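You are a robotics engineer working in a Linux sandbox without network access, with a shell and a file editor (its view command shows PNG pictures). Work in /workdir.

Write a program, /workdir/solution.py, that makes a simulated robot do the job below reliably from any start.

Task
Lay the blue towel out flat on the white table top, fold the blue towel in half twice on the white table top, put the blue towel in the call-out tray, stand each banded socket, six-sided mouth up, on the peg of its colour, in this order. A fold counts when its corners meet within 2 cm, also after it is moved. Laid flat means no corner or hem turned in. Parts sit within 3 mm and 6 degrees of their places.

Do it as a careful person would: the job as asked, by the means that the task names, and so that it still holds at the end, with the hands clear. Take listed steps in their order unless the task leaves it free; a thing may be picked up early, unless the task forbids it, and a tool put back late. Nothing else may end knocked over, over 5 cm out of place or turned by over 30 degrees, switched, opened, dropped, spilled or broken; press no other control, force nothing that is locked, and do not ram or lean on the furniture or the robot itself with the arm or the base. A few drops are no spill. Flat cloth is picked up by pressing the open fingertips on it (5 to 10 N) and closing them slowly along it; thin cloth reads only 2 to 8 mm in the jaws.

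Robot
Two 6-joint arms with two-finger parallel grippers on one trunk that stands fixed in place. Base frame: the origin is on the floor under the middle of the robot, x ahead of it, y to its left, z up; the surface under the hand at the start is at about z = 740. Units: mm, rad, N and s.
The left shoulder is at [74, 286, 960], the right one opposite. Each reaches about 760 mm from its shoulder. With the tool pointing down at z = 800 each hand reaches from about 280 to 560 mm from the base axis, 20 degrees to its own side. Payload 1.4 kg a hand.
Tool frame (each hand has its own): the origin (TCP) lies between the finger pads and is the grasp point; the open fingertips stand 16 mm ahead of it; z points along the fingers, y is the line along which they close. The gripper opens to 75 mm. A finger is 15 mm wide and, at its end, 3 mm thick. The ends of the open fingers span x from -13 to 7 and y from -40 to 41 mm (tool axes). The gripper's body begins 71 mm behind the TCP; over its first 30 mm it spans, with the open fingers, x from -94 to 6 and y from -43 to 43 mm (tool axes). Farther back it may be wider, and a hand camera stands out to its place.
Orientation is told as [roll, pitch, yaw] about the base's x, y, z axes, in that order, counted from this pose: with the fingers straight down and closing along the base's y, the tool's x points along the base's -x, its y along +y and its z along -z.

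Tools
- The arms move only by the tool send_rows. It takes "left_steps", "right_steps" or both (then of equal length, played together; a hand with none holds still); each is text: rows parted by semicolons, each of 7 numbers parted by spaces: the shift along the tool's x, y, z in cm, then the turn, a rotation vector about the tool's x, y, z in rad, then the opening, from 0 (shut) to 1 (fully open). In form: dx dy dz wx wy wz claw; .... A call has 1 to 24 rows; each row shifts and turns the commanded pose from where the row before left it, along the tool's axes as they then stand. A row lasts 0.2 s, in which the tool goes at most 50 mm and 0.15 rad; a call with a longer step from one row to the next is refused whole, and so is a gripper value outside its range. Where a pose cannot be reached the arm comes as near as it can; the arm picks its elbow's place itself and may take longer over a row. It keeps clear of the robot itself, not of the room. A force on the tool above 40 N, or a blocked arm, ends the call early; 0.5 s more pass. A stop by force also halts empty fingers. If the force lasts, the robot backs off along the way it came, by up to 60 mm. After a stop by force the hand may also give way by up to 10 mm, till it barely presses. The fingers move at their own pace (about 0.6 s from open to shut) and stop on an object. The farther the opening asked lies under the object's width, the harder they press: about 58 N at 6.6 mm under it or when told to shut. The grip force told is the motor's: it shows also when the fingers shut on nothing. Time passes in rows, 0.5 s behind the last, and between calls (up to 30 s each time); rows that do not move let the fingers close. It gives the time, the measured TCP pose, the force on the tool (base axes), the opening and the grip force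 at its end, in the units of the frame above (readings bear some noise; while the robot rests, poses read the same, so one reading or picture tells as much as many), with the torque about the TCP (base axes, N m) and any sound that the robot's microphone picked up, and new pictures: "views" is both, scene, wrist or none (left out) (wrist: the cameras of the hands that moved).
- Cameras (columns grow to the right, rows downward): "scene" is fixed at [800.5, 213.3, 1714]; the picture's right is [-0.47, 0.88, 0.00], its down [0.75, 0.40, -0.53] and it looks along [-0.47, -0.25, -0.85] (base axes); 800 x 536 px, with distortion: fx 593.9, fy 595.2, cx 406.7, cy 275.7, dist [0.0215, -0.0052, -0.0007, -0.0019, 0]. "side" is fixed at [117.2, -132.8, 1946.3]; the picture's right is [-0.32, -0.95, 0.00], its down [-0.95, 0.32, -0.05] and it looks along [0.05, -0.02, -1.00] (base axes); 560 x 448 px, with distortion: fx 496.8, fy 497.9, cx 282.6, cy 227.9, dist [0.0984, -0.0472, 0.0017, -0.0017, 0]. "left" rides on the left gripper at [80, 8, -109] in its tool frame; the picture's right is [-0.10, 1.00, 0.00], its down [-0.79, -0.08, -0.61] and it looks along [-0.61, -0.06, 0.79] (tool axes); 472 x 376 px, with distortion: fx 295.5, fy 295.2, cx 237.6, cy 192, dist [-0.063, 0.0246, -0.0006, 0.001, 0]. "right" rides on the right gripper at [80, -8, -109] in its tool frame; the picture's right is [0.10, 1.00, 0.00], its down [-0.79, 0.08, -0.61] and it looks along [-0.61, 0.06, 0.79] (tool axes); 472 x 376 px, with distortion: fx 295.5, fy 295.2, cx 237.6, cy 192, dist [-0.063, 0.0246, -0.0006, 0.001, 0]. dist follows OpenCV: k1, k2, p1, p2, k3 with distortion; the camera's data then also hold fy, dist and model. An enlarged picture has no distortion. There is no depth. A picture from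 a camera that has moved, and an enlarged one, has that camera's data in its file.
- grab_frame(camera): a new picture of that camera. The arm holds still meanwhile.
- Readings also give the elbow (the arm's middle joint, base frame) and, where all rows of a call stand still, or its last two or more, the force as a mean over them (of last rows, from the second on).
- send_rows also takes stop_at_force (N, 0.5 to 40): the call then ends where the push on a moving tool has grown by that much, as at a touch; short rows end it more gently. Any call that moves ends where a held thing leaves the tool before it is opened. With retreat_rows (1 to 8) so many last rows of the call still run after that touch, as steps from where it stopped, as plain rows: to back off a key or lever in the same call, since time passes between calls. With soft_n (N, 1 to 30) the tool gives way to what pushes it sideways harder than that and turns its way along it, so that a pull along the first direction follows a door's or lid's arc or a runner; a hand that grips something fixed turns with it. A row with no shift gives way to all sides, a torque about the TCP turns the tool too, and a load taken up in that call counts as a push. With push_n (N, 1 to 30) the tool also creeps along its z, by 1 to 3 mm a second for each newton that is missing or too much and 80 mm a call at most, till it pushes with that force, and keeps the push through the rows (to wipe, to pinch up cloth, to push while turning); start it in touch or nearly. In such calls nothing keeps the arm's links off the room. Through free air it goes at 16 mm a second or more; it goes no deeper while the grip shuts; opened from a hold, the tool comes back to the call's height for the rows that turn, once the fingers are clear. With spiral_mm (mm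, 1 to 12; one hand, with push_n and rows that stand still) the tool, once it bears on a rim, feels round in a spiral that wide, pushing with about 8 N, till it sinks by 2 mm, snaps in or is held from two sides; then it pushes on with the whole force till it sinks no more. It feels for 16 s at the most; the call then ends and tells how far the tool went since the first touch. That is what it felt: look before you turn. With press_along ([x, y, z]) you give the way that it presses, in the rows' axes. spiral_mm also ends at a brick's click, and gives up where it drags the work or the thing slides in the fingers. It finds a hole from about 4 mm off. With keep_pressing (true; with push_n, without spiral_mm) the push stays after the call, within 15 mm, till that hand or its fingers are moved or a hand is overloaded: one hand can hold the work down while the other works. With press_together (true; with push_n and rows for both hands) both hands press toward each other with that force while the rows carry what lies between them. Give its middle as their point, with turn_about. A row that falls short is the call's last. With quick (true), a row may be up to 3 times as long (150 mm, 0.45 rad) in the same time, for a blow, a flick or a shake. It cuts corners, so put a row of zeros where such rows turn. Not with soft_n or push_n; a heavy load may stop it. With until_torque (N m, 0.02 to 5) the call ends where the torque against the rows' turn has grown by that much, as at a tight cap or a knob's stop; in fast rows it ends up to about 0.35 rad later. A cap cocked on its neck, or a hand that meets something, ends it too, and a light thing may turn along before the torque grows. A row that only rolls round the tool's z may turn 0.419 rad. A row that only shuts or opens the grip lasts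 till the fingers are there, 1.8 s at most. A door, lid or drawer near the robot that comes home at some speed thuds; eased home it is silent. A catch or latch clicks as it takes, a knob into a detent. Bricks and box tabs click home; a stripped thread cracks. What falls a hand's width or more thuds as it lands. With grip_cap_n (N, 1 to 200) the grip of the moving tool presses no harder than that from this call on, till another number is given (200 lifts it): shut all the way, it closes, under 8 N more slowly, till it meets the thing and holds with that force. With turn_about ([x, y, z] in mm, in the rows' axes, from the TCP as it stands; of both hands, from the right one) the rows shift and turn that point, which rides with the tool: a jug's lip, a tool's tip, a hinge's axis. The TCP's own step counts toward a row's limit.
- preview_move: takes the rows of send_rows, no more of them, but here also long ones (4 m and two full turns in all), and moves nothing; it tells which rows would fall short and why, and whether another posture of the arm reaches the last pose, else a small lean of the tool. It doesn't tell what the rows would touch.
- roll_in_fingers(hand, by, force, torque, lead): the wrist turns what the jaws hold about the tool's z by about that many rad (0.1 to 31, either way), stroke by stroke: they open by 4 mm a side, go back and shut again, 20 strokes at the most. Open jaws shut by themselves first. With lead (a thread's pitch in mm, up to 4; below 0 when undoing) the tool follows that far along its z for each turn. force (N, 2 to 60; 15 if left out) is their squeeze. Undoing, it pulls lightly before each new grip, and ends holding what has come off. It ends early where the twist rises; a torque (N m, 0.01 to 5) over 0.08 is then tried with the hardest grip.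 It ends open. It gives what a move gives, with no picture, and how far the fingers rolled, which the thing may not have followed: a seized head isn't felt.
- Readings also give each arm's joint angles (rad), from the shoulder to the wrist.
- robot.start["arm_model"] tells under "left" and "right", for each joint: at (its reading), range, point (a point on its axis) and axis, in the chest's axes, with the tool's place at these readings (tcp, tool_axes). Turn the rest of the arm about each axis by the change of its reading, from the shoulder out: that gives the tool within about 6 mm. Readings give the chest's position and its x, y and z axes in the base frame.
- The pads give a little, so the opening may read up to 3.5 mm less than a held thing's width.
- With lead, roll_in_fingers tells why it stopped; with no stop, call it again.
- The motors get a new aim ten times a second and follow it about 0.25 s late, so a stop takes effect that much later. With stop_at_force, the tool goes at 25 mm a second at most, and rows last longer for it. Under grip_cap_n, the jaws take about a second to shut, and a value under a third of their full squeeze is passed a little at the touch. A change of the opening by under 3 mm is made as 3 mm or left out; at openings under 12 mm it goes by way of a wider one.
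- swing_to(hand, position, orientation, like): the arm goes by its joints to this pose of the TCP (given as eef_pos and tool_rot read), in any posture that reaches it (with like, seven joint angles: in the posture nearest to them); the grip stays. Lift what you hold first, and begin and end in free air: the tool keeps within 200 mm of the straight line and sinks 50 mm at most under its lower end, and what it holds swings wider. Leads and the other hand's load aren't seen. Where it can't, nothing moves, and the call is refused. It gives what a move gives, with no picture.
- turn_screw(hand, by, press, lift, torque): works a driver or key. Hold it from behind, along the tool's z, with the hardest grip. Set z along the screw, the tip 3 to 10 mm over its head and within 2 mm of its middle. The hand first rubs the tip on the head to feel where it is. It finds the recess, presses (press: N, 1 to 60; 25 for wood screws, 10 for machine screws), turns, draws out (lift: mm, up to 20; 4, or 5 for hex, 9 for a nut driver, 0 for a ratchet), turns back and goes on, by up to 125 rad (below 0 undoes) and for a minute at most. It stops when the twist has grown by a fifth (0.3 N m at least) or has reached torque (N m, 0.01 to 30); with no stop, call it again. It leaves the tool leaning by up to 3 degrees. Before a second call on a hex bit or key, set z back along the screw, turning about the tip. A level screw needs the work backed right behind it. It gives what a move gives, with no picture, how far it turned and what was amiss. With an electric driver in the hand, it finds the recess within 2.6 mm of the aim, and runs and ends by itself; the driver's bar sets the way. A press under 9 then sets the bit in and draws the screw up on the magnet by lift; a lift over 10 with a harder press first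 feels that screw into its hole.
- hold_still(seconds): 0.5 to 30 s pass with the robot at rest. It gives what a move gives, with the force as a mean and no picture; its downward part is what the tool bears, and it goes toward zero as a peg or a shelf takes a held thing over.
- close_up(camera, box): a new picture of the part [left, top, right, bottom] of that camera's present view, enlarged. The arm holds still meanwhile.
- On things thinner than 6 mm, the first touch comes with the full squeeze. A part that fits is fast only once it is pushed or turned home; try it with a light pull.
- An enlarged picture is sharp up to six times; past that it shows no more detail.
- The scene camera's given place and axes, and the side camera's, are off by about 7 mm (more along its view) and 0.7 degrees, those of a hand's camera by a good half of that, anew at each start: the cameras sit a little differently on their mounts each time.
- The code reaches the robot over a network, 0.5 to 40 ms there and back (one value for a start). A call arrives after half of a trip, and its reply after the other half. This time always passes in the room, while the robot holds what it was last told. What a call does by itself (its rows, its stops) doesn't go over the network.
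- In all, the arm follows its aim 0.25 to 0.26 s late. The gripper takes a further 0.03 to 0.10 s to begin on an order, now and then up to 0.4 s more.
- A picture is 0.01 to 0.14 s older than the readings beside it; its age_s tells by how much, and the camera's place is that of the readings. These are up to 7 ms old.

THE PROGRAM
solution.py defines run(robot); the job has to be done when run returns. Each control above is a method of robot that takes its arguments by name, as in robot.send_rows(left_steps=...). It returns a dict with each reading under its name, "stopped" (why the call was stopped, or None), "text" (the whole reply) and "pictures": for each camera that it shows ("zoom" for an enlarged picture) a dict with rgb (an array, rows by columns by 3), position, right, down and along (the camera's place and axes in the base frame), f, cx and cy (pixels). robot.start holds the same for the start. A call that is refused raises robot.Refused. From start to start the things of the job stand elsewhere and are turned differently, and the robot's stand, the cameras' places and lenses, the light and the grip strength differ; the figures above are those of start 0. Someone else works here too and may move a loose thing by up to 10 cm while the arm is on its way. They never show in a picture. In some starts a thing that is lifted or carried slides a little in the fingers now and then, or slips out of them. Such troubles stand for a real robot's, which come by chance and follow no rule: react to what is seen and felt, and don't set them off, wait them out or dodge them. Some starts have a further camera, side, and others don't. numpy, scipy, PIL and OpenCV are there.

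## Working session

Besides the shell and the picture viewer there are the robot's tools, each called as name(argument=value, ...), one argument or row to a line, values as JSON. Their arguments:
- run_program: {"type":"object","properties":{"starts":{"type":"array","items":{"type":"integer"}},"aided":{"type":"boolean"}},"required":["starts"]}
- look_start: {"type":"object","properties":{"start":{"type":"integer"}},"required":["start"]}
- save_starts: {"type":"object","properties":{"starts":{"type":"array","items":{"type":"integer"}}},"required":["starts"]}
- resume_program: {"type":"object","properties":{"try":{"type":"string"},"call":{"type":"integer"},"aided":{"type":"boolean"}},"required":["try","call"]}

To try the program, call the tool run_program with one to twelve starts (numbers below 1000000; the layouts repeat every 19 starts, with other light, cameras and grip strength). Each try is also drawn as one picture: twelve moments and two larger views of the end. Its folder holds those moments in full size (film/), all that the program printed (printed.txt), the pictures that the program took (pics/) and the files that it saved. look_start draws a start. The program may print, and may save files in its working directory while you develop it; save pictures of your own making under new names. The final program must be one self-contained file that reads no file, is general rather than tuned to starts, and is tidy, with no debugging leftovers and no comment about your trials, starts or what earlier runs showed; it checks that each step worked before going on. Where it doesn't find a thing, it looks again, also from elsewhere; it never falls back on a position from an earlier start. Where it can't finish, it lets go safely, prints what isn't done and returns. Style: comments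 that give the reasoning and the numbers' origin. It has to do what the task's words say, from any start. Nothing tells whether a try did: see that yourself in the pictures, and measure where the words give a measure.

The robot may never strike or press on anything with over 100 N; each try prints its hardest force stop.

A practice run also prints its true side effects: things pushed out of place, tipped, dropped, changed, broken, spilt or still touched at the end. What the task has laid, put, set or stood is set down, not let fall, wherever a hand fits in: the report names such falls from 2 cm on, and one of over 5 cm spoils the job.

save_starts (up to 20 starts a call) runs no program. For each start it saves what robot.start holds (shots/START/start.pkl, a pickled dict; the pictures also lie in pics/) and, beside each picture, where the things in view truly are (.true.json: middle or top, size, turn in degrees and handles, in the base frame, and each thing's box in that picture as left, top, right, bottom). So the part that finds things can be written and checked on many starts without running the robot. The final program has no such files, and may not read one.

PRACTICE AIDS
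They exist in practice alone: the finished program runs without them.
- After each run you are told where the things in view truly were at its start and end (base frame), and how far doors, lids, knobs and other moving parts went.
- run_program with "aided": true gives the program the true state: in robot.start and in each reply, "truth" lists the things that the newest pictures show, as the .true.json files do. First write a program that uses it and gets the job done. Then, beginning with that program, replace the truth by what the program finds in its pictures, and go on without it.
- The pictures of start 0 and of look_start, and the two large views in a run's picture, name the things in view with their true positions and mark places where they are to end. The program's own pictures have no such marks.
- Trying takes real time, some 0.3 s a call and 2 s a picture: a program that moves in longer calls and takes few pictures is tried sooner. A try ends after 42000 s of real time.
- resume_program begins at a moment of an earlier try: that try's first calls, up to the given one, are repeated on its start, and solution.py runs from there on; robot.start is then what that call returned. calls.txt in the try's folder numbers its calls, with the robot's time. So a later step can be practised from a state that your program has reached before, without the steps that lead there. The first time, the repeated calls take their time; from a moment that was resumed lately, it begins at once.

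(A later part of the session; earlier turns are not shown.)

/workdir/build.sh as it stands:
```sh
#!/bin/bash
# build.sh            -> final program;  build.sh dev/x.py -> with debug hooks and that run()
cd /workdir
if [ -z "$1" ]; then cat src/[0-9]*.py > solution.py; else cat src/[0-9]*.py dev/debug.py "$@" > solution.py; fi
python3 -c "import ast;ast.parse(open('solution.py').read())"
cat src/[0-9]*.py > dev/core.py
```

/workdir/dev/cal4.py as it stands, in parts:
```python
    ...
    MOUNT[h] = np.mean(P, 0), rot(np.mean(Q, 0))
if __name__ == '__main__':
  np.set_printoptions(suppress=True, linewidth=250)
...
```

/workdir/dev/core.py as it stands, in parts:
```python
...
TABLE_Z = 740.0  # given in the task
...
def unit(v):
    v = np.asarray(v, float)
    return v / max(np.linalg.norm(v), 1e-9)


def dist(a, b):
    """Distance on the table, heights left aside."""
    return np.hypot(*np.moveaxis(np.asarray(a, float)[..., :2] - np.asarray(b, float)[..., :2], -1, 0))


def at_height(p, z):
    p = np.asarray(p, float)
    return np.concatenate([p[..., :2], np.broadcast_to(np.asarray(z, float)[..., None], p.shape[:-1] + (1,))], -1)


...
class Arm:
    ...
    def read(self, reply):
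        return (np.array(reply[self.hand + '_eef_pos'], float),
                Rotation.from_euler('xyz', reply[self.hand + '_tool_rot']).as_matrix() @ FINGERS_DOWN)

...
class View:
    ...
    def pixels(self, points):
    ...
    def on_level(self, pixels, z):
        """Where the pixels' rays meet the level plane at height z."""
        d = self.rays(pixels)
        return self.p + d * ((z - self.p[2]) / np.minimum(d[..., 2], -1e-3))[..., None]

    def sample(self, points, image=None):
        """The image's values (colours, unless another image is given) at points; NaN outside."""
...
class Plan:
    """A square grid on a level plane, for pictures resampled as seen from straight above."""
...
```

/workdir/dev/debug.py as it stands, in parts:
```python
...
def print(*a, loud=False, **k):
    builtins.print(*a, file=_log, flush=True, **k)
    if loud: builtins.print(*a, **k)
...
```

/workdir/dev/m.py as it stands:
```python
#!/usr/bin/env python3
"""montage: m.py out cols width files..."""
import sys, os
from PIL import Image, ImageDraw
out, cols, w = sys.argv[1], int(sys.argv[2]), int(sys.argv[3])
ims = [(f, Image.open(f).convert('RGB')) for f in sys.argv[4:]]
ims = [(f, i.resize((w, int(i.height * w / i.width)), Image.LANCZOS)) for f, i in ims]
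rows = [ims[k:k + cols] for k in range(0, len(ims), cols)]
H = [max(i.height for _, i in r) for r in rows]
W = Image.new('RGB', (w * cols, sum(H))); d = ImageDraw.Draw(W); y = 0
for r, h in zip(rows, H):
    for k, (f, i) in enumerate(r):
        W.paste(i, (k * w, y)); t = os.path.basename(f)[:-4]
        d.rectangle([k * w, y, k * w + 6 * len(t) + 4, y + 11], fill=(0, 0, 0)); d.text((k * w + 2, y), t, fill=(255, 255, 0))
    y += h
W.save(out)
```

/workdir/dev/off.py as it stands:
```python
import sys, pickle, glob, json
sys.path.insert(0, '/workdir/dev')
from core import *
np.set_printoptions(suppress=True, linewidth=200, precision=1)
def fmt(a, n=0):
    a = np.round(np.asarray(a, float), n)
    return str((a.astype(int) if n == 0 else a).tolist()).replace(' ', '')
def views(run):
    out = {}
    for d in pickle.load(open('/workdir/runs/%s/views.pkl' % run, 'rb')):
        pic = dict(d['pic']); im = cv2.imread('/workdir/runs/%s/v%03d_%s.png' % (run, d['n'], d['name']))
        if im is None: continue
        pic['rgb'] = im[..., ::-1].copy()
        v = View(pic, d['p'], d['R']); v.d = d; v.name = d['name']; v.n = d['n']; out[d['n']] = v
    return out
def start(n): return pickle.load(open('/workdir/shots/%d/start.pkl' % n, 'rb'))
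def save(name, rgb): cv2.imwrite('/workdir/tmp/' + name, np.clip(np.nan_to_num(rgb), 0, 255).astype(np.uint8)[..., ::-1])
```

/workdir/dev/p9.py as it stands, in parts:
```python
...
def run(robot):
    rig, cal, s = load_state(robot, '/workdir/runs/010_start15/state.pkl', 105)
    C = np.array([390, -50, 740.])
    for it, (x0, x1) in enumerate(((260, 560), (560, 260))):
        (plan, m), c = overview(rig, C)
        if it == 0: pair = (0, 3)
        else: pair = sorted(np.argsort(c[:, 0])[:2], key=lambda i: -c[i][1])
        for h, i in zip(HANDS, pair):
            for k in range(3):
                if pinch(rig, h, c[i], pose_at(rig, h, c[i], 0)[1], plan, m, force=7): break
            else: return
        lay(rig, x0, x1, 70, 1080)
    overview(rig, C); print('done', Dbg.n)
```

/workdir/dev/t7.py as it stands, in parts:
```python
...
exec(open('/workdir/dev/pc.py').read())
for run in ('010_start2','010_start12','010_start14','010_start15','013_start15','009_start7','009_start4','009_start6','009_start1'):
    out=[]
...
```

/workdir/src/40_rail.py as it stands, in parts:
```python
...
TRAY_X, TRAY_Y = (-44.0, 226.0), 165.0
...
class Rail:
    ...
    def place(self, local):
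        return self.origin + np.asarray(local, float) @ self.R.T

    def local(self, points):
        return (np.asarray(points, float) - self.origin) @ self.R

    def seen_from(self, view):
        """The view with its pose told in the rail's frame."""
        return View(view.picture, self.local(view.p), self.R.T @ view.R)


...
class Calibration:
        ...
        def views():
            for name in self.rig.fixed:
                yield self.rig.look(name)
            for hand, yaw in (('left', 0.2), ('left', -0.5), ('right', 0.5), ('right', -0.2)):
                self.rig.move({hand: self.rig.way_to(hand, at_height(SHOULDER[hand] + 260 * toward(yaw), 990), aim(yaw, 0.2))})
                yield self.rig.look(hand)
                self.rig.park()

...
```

```bash
cd /workdir/dev && python3 - <<'EOF'
from off import *
for n in range(100,119):
    s=start(n); b=start(n%19)
    T=lambda k:{t['name']:t for t in json.load(open('/workdir/shots/%d/pics/000_scene.true.json'%k))['things']}
    a,c=T(n),T(n%19)
    print(n,n%19,fmt(s['pictures']['scene']['position']),fmt(b['pictures']['scene']['position']),fmt(s['pictures']['side']['position']),fmt(a['blue towel']['own_corners'][0]),fmt(c['blue towel']['own_corners'][0]))
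ims=[]
EOF
cd ..; python3 dev/m.py tmp/a.png 5 380 shots/{0,1,2,3,4,5,6,7,8,9,10,11,12,13,14,15,16,17,18}/pics/000_scene.png
```

```text
100 5 [992,-280,1592] [1572,470,1882] [403,-446,1868] [467,-307,747] [467,-307,747]
101 6 [687,807,1425] [778,750,1426] [420,21,1874] [457,214,741] [457,214,741]
102 7 [632,660,1410] [981,623,1776] [442,-376,2197] [517,-193,741] [517,-193,741]
103 8 [779,355,1489] [763,-834,1495] [86,-259,1856] [452,-183,750] [452,-183,750]
104 9 [904,398,1455] [774,-412,1700] [131,90,1858] [497,-221,746] [497,-221,746]
105 10 [800,466,1548] [989,132,1578] [37,-6,1857] [487,-258,741] [487,-258,741]
106 11 [748,-296,1706] [453,983,1886] [81,-187,1831] [442,213,750] [442,212,750]
107 12 [779,-326,1655] [803,-609,1385] [234,-108,1855] [441,145,741] [441,145,741]
108 13 [1099,-151,1438] [756,780,1778] [-4,316,2133] [497,-248,755] [497,-248,755]
109 14 [827,-380,1582] [792,541,1586] [346,-184,2200] [417,207,741] [417,207,741]
110 15 [811,365,1664] [696,569,1624] [109,366,1809] [455,214,743] [455,214,743]
111 16 [771,378,1455] [572,477,1486] [31,-172,1845] [439,-109,742] [439,-109,742]
112 17 [800,2,1693] [796,170,1627] [190,-241,1875] [462,-197,751] [462,-197,751]
113 18 [745,-615,1428] [836,672,1499] [797,766,1428] [470,172,748] [470,172,748]
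114 0 [829,306,1638] [800,213,1714] [830,-818,1541] [493,-145,741] [493,-145,741]
115 1 [746,246,1656] [754,205,1675] [67,-212,1868] [455,-197,748] [455,-197,748]
116 2 [61,794,1472] [576,808,1457] [392,257,2206] [462,195,753] [462,195,753]
117 3 [894,657,1804] [473,456,1683] [51,-49,1852] [464,-217,744] [464,-217,744]
118 4 [492,879,1410] [833,590,1549] [100,-141,1824] [454,202,741] [454,202,741]
```

View /workdir/tmp/a.png

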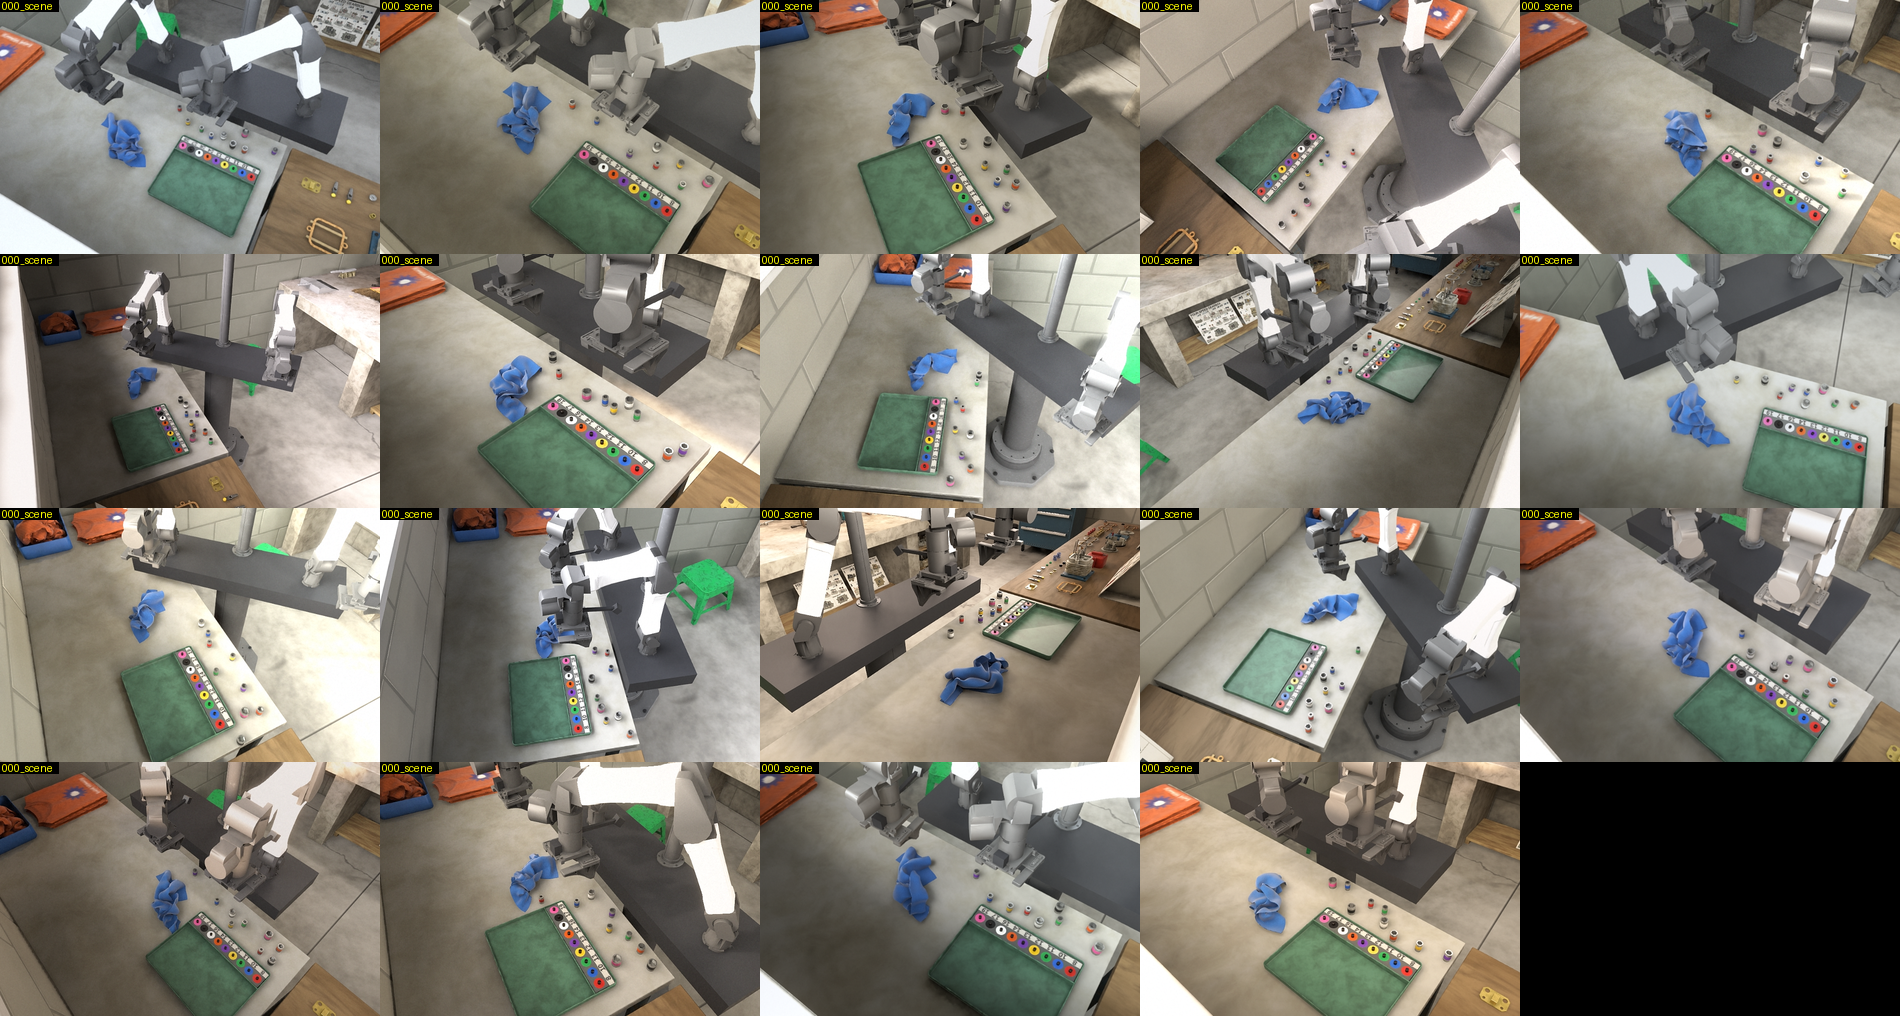

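```bash
cd /workdir
cat > src/50_outline.py <<'EOF'


# ----------------------------------------------------------------------------------------------
# The towel's outline on the table
# ----------------------------------------------------------------------------------------------

TOWEL_LONG, TOWEL_SHORT = 420.0, 300.0  # measured on the flat towel
TOWEL_DIAGONAL = np.hypot(TOWEL_LONG, TOWEL_SHORT)
CLOTH_Z = TABLE_Z + 2.0


def blueness(view):
    """About 0.5 on the towel, 0.25 in its sheen and 0 on the table, whatever the colour cast."""
    r, g, b = np.moveaxis(np.log(cv2.GaussianBlur(view.rgb.astype(np.float32), (0, 0), 0.7) + 6), -1, 0)
    grey = (np.abs(b - r) < 0.35) & (np.abs(b - g) < 0.2) & (g > np.log(50))
    cast = [np.median(d[grey]) if grey.any() else 0.0 for d in (b - r, b - g)]
    return np.minimum(0.55 * (b - r - cast[0]), 1.2 * (b - g - cast[1]))


class Corner:
    """A point that juts out of the outline. `trust` tells how much it looks like a true corner."""

    def __init__(self, point, sides, trust):
        self.point, self.sides, self.trust = point, sides, trust


class Outline:
    """The blue patch nearest to a place, as one view shows it on the table."""

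    def __init__(self, view, near, half, tray, least_area=8000.0):
        self.view = view
        self.plan = Plan(at_height(near, CLOTH_Z), half, 1.0)
        points = self.plan.points()
        values = view.sample(points, blueness(view))
        blue = cv2.morphologyEx(np.uint8((np.nan_to_num(values) > 0.17) & ~tray(points)), cv2.MORPH_OPEN, np.ones((3, 3), np.uint8))
        patches = [c[:, 0] for c in cv2.findContours(blue, cv2.RETR_EXTERNAL, cv2.CHAIN_APPROX_NONE)[0]
                   if cv2.contourArea(c) > least_area]
        self.found = bool(patches)
        if not self.found:
            return
        patch = min(patches, key=lambda c: dist(self.plan.place(c), near).min())
        self.mask = cv2.fillPoly(np.zeros_like(blue), [patch], 1)
        self.depths = cv2.distanceTransform(np.pad(self.mask, 1), cv2.DIST_L2, 5)[1:-1, 1:-1]
        self.area = float(self.mask.sum())
        rim = self.plan.place(patch)
        length = np.r_[0, np.cumsum(dist(rim, np.roll(rim, -1, 0)))]
        closed = np.vstack([rim, rim[:1]])
        self.rim = np.stack([np.interp(np.arange(0, length[-1], 1.05), length, c) for c in closed.T], 1)  # about 1 mm apart
        self.middle = self.plan.place(np.argwhere(self.mask).mean(0)[::-1])

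    def depth(self, points):
        """How far inside the outline the points lie."""
        cells = self.plan.cells(points)
        return ndimage.map_coordinates(self.depths, [cells[..., 1], cells[..., 0]], order=1)

    def corners(self):
        """A true corner is a sharp right angle between straight hems; the end of a fold seldom is."""
        rim = ndimage.gaussian_filter1d(self.rim, 1.0, axis=0, mode='wrap')
        before, after = np.roll(rim, 22, 0) - rim, np.roll(rim, -22, 0) - rim
        angle = np.arccos(np.clip((before * after).sum(1) / np.linalg.norm(before, axis=1) / np.linalg.norm(after, axis=1), -1, 1))
        tips = np.flatnonzero((angle == ndimage.minimum_filter1d(angle, 35, mode='wrap')) & (angle < 2.5)
                              & (self.depth(rim + (before + after) / 3) > 0.5))
        corners = []
        for tip in tips:
            lines = [rim[(tip + way * np.arange(5, 36)) % len(rim)] for way in (-1, 1)]
            sides = [unit(line[-8:].mean(0) - line[:8].mean(0)) for line in lines]
            bow = sum(np.cross(line - line.mean(0), side)[:, 2].std() for line, side in zip(lines, sides))
            along = np.linalg.lstsq(np.stack([sides[0], -sides[1]], 1), lines[1].mean(0) - lines[0].mean(0), rcond=None)[0]
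            apex = lines[0].mean(0) + along[0] * sides[0]
            blunt = dist(apex, self.rim).min()
            skew = np.degrees(np.arcsin(np.clip(sides[0] @ sides[1], -1, 1)))
            trust = 1 / (1 + (skew / 14) ** 2 + (bow / 1.5) ** 2 + (blunt / 4) ** 2)
            corners.append(Corner(apex if blunt < 4 else rim[tip], sides, trust))
        return corners

    def rectangle(self, along):
        """Corners of the least rectangle round the outline: the first side runs nearest to `along`,
        and the third corner lies to the left of it."""
        box = at_height(cv2.boxPoints(cv2.minAreaRect(self.rim[:, :2].astype(np.float32))), CLOTH_Z)
        if np.cross(box[1] - box[0], box[2] - box[1])[2] < 0:
            box = box[::-1]
        return np.roll(box, -np.argmax([unit(b - a) @ along for a, b in zip(box, np.roll(box, -1, 0))]), 0)

    def pinch_spot(self, near, across, opening, inset):
        """The spot nearest to a point where both fingertips stand `inset` inside the cloth, or None."""
        spots = Plan(at_height(near, CLOTH_Z), 100, 2.0).points().reshape(-1, 3)
        half = across * (opening + 3) / 2  # a fingertip is 3 mm thick
        spots = spots[np.minimum.reduce([self.depth(spots + k * half) for k in (-1, 0, 1)]) >= inset]
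        return spots[dist(spots, near).argmin()] if len(spots) else None
EOF
python3 - <<'EOF'
p='/workdir/src/40_rail.py'; s=open(p).read()
s=s.replace('''    def seen_from(self, view):''','''    def tray_gap(self, points):
        """Distance of points from the tray, on the table."""
        x, y, _ = np.moveaxis(self.local(points), -1, 0)
        return np.hypot(np.maximum(np.maximum(TRAY_X[0] - x, x - TRAY_X[1]), 0), np.maximum(np.abs(y) - TRAY_Y, 0))

    def covers(self, points):
        """Which points lie on the rail, whose blue and purple discs could pass for cloth."""
        x, y, _ = np.moveaxis(self.local(points), -1, 0)
        return (np.abs(x) < 28) & (np.abs(y) < TRAY_Y - 25)

    def seen_from(self, view):''')
open(p,'w').write(s)
EOF
./build.sh dev/pc.py dev/p9.py
cat > dev/t8.py <<'EOF'
from off import *
import sys
def draw(v, near, size=380, half=300):
    o=Outline(v,near,450,lambda p:np.zeros(p.shape[:-1],bool))
    if not o.found: return np.zeros((size,size,3))
    pl=Plan(at_height(o.middle,742),half,2*half/(size-1)); im=np.ascontiguousarray(np.nan_to_num(v.sample(pl.points())).astype(np.uint8))
    cv2.polylines(im,[np.int32(pl.cells(o.rim)*8)],True,(255,255,0),1,cv2.LINE_AA,3)
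    for c in o.corners():
        q=tuple(np.int32(pl.cells(c.point))); cv2.circle(im,q,int(2+8*c.trust),(255,0,0),1); cv2.putText(im,'%d'%(10*c.trust),(q[0]+6,q[1]-4),0,0.4,(255,255,255))
    if v.d['corners'] is not None:
        for c in v.d['corners']: cv2.drawMarker(im,tuple(np.int32(pl.cells(v.on_level(v.pixels(c),742)))),(0,255,0),cv2.MARKER_TILTED_CROSS,6)
    im=np.ascontiguousarray(np.rot90(im[::-1],1))
    return im
def sheet(ims, cols, name='a.png'):
    ims=ims+[np.zeros_like(ims[0])]*(-len(ims)%cols)
    save(name,np.vstack([np.hstack(ims[k:k+cols]) for k in range(0,len(ims),cols)]))
if __name__=='__main__':
    ims=[]
    for run in ('010_start2','010_start12','010_start15','013_start15'):
        for n,v in views(run).items():
            if v.name in ('side','scene') and n>29 and v.d['truth']['blue towel']['top_z']<850:
                im=draw(v,v.d['corners'].mean(0),half=260); cv2.putText(im,'%s %d %s'%(run[9:],n,v.name),(2,12),0,0.4,(255,255,0)); ims.append(im)
    sheet(ims[:20],5)
EOF
cd dev; time python3 t8.py
```

```text
real	0m5.781s
user	0m3.704s
sys	0m0.659s
```

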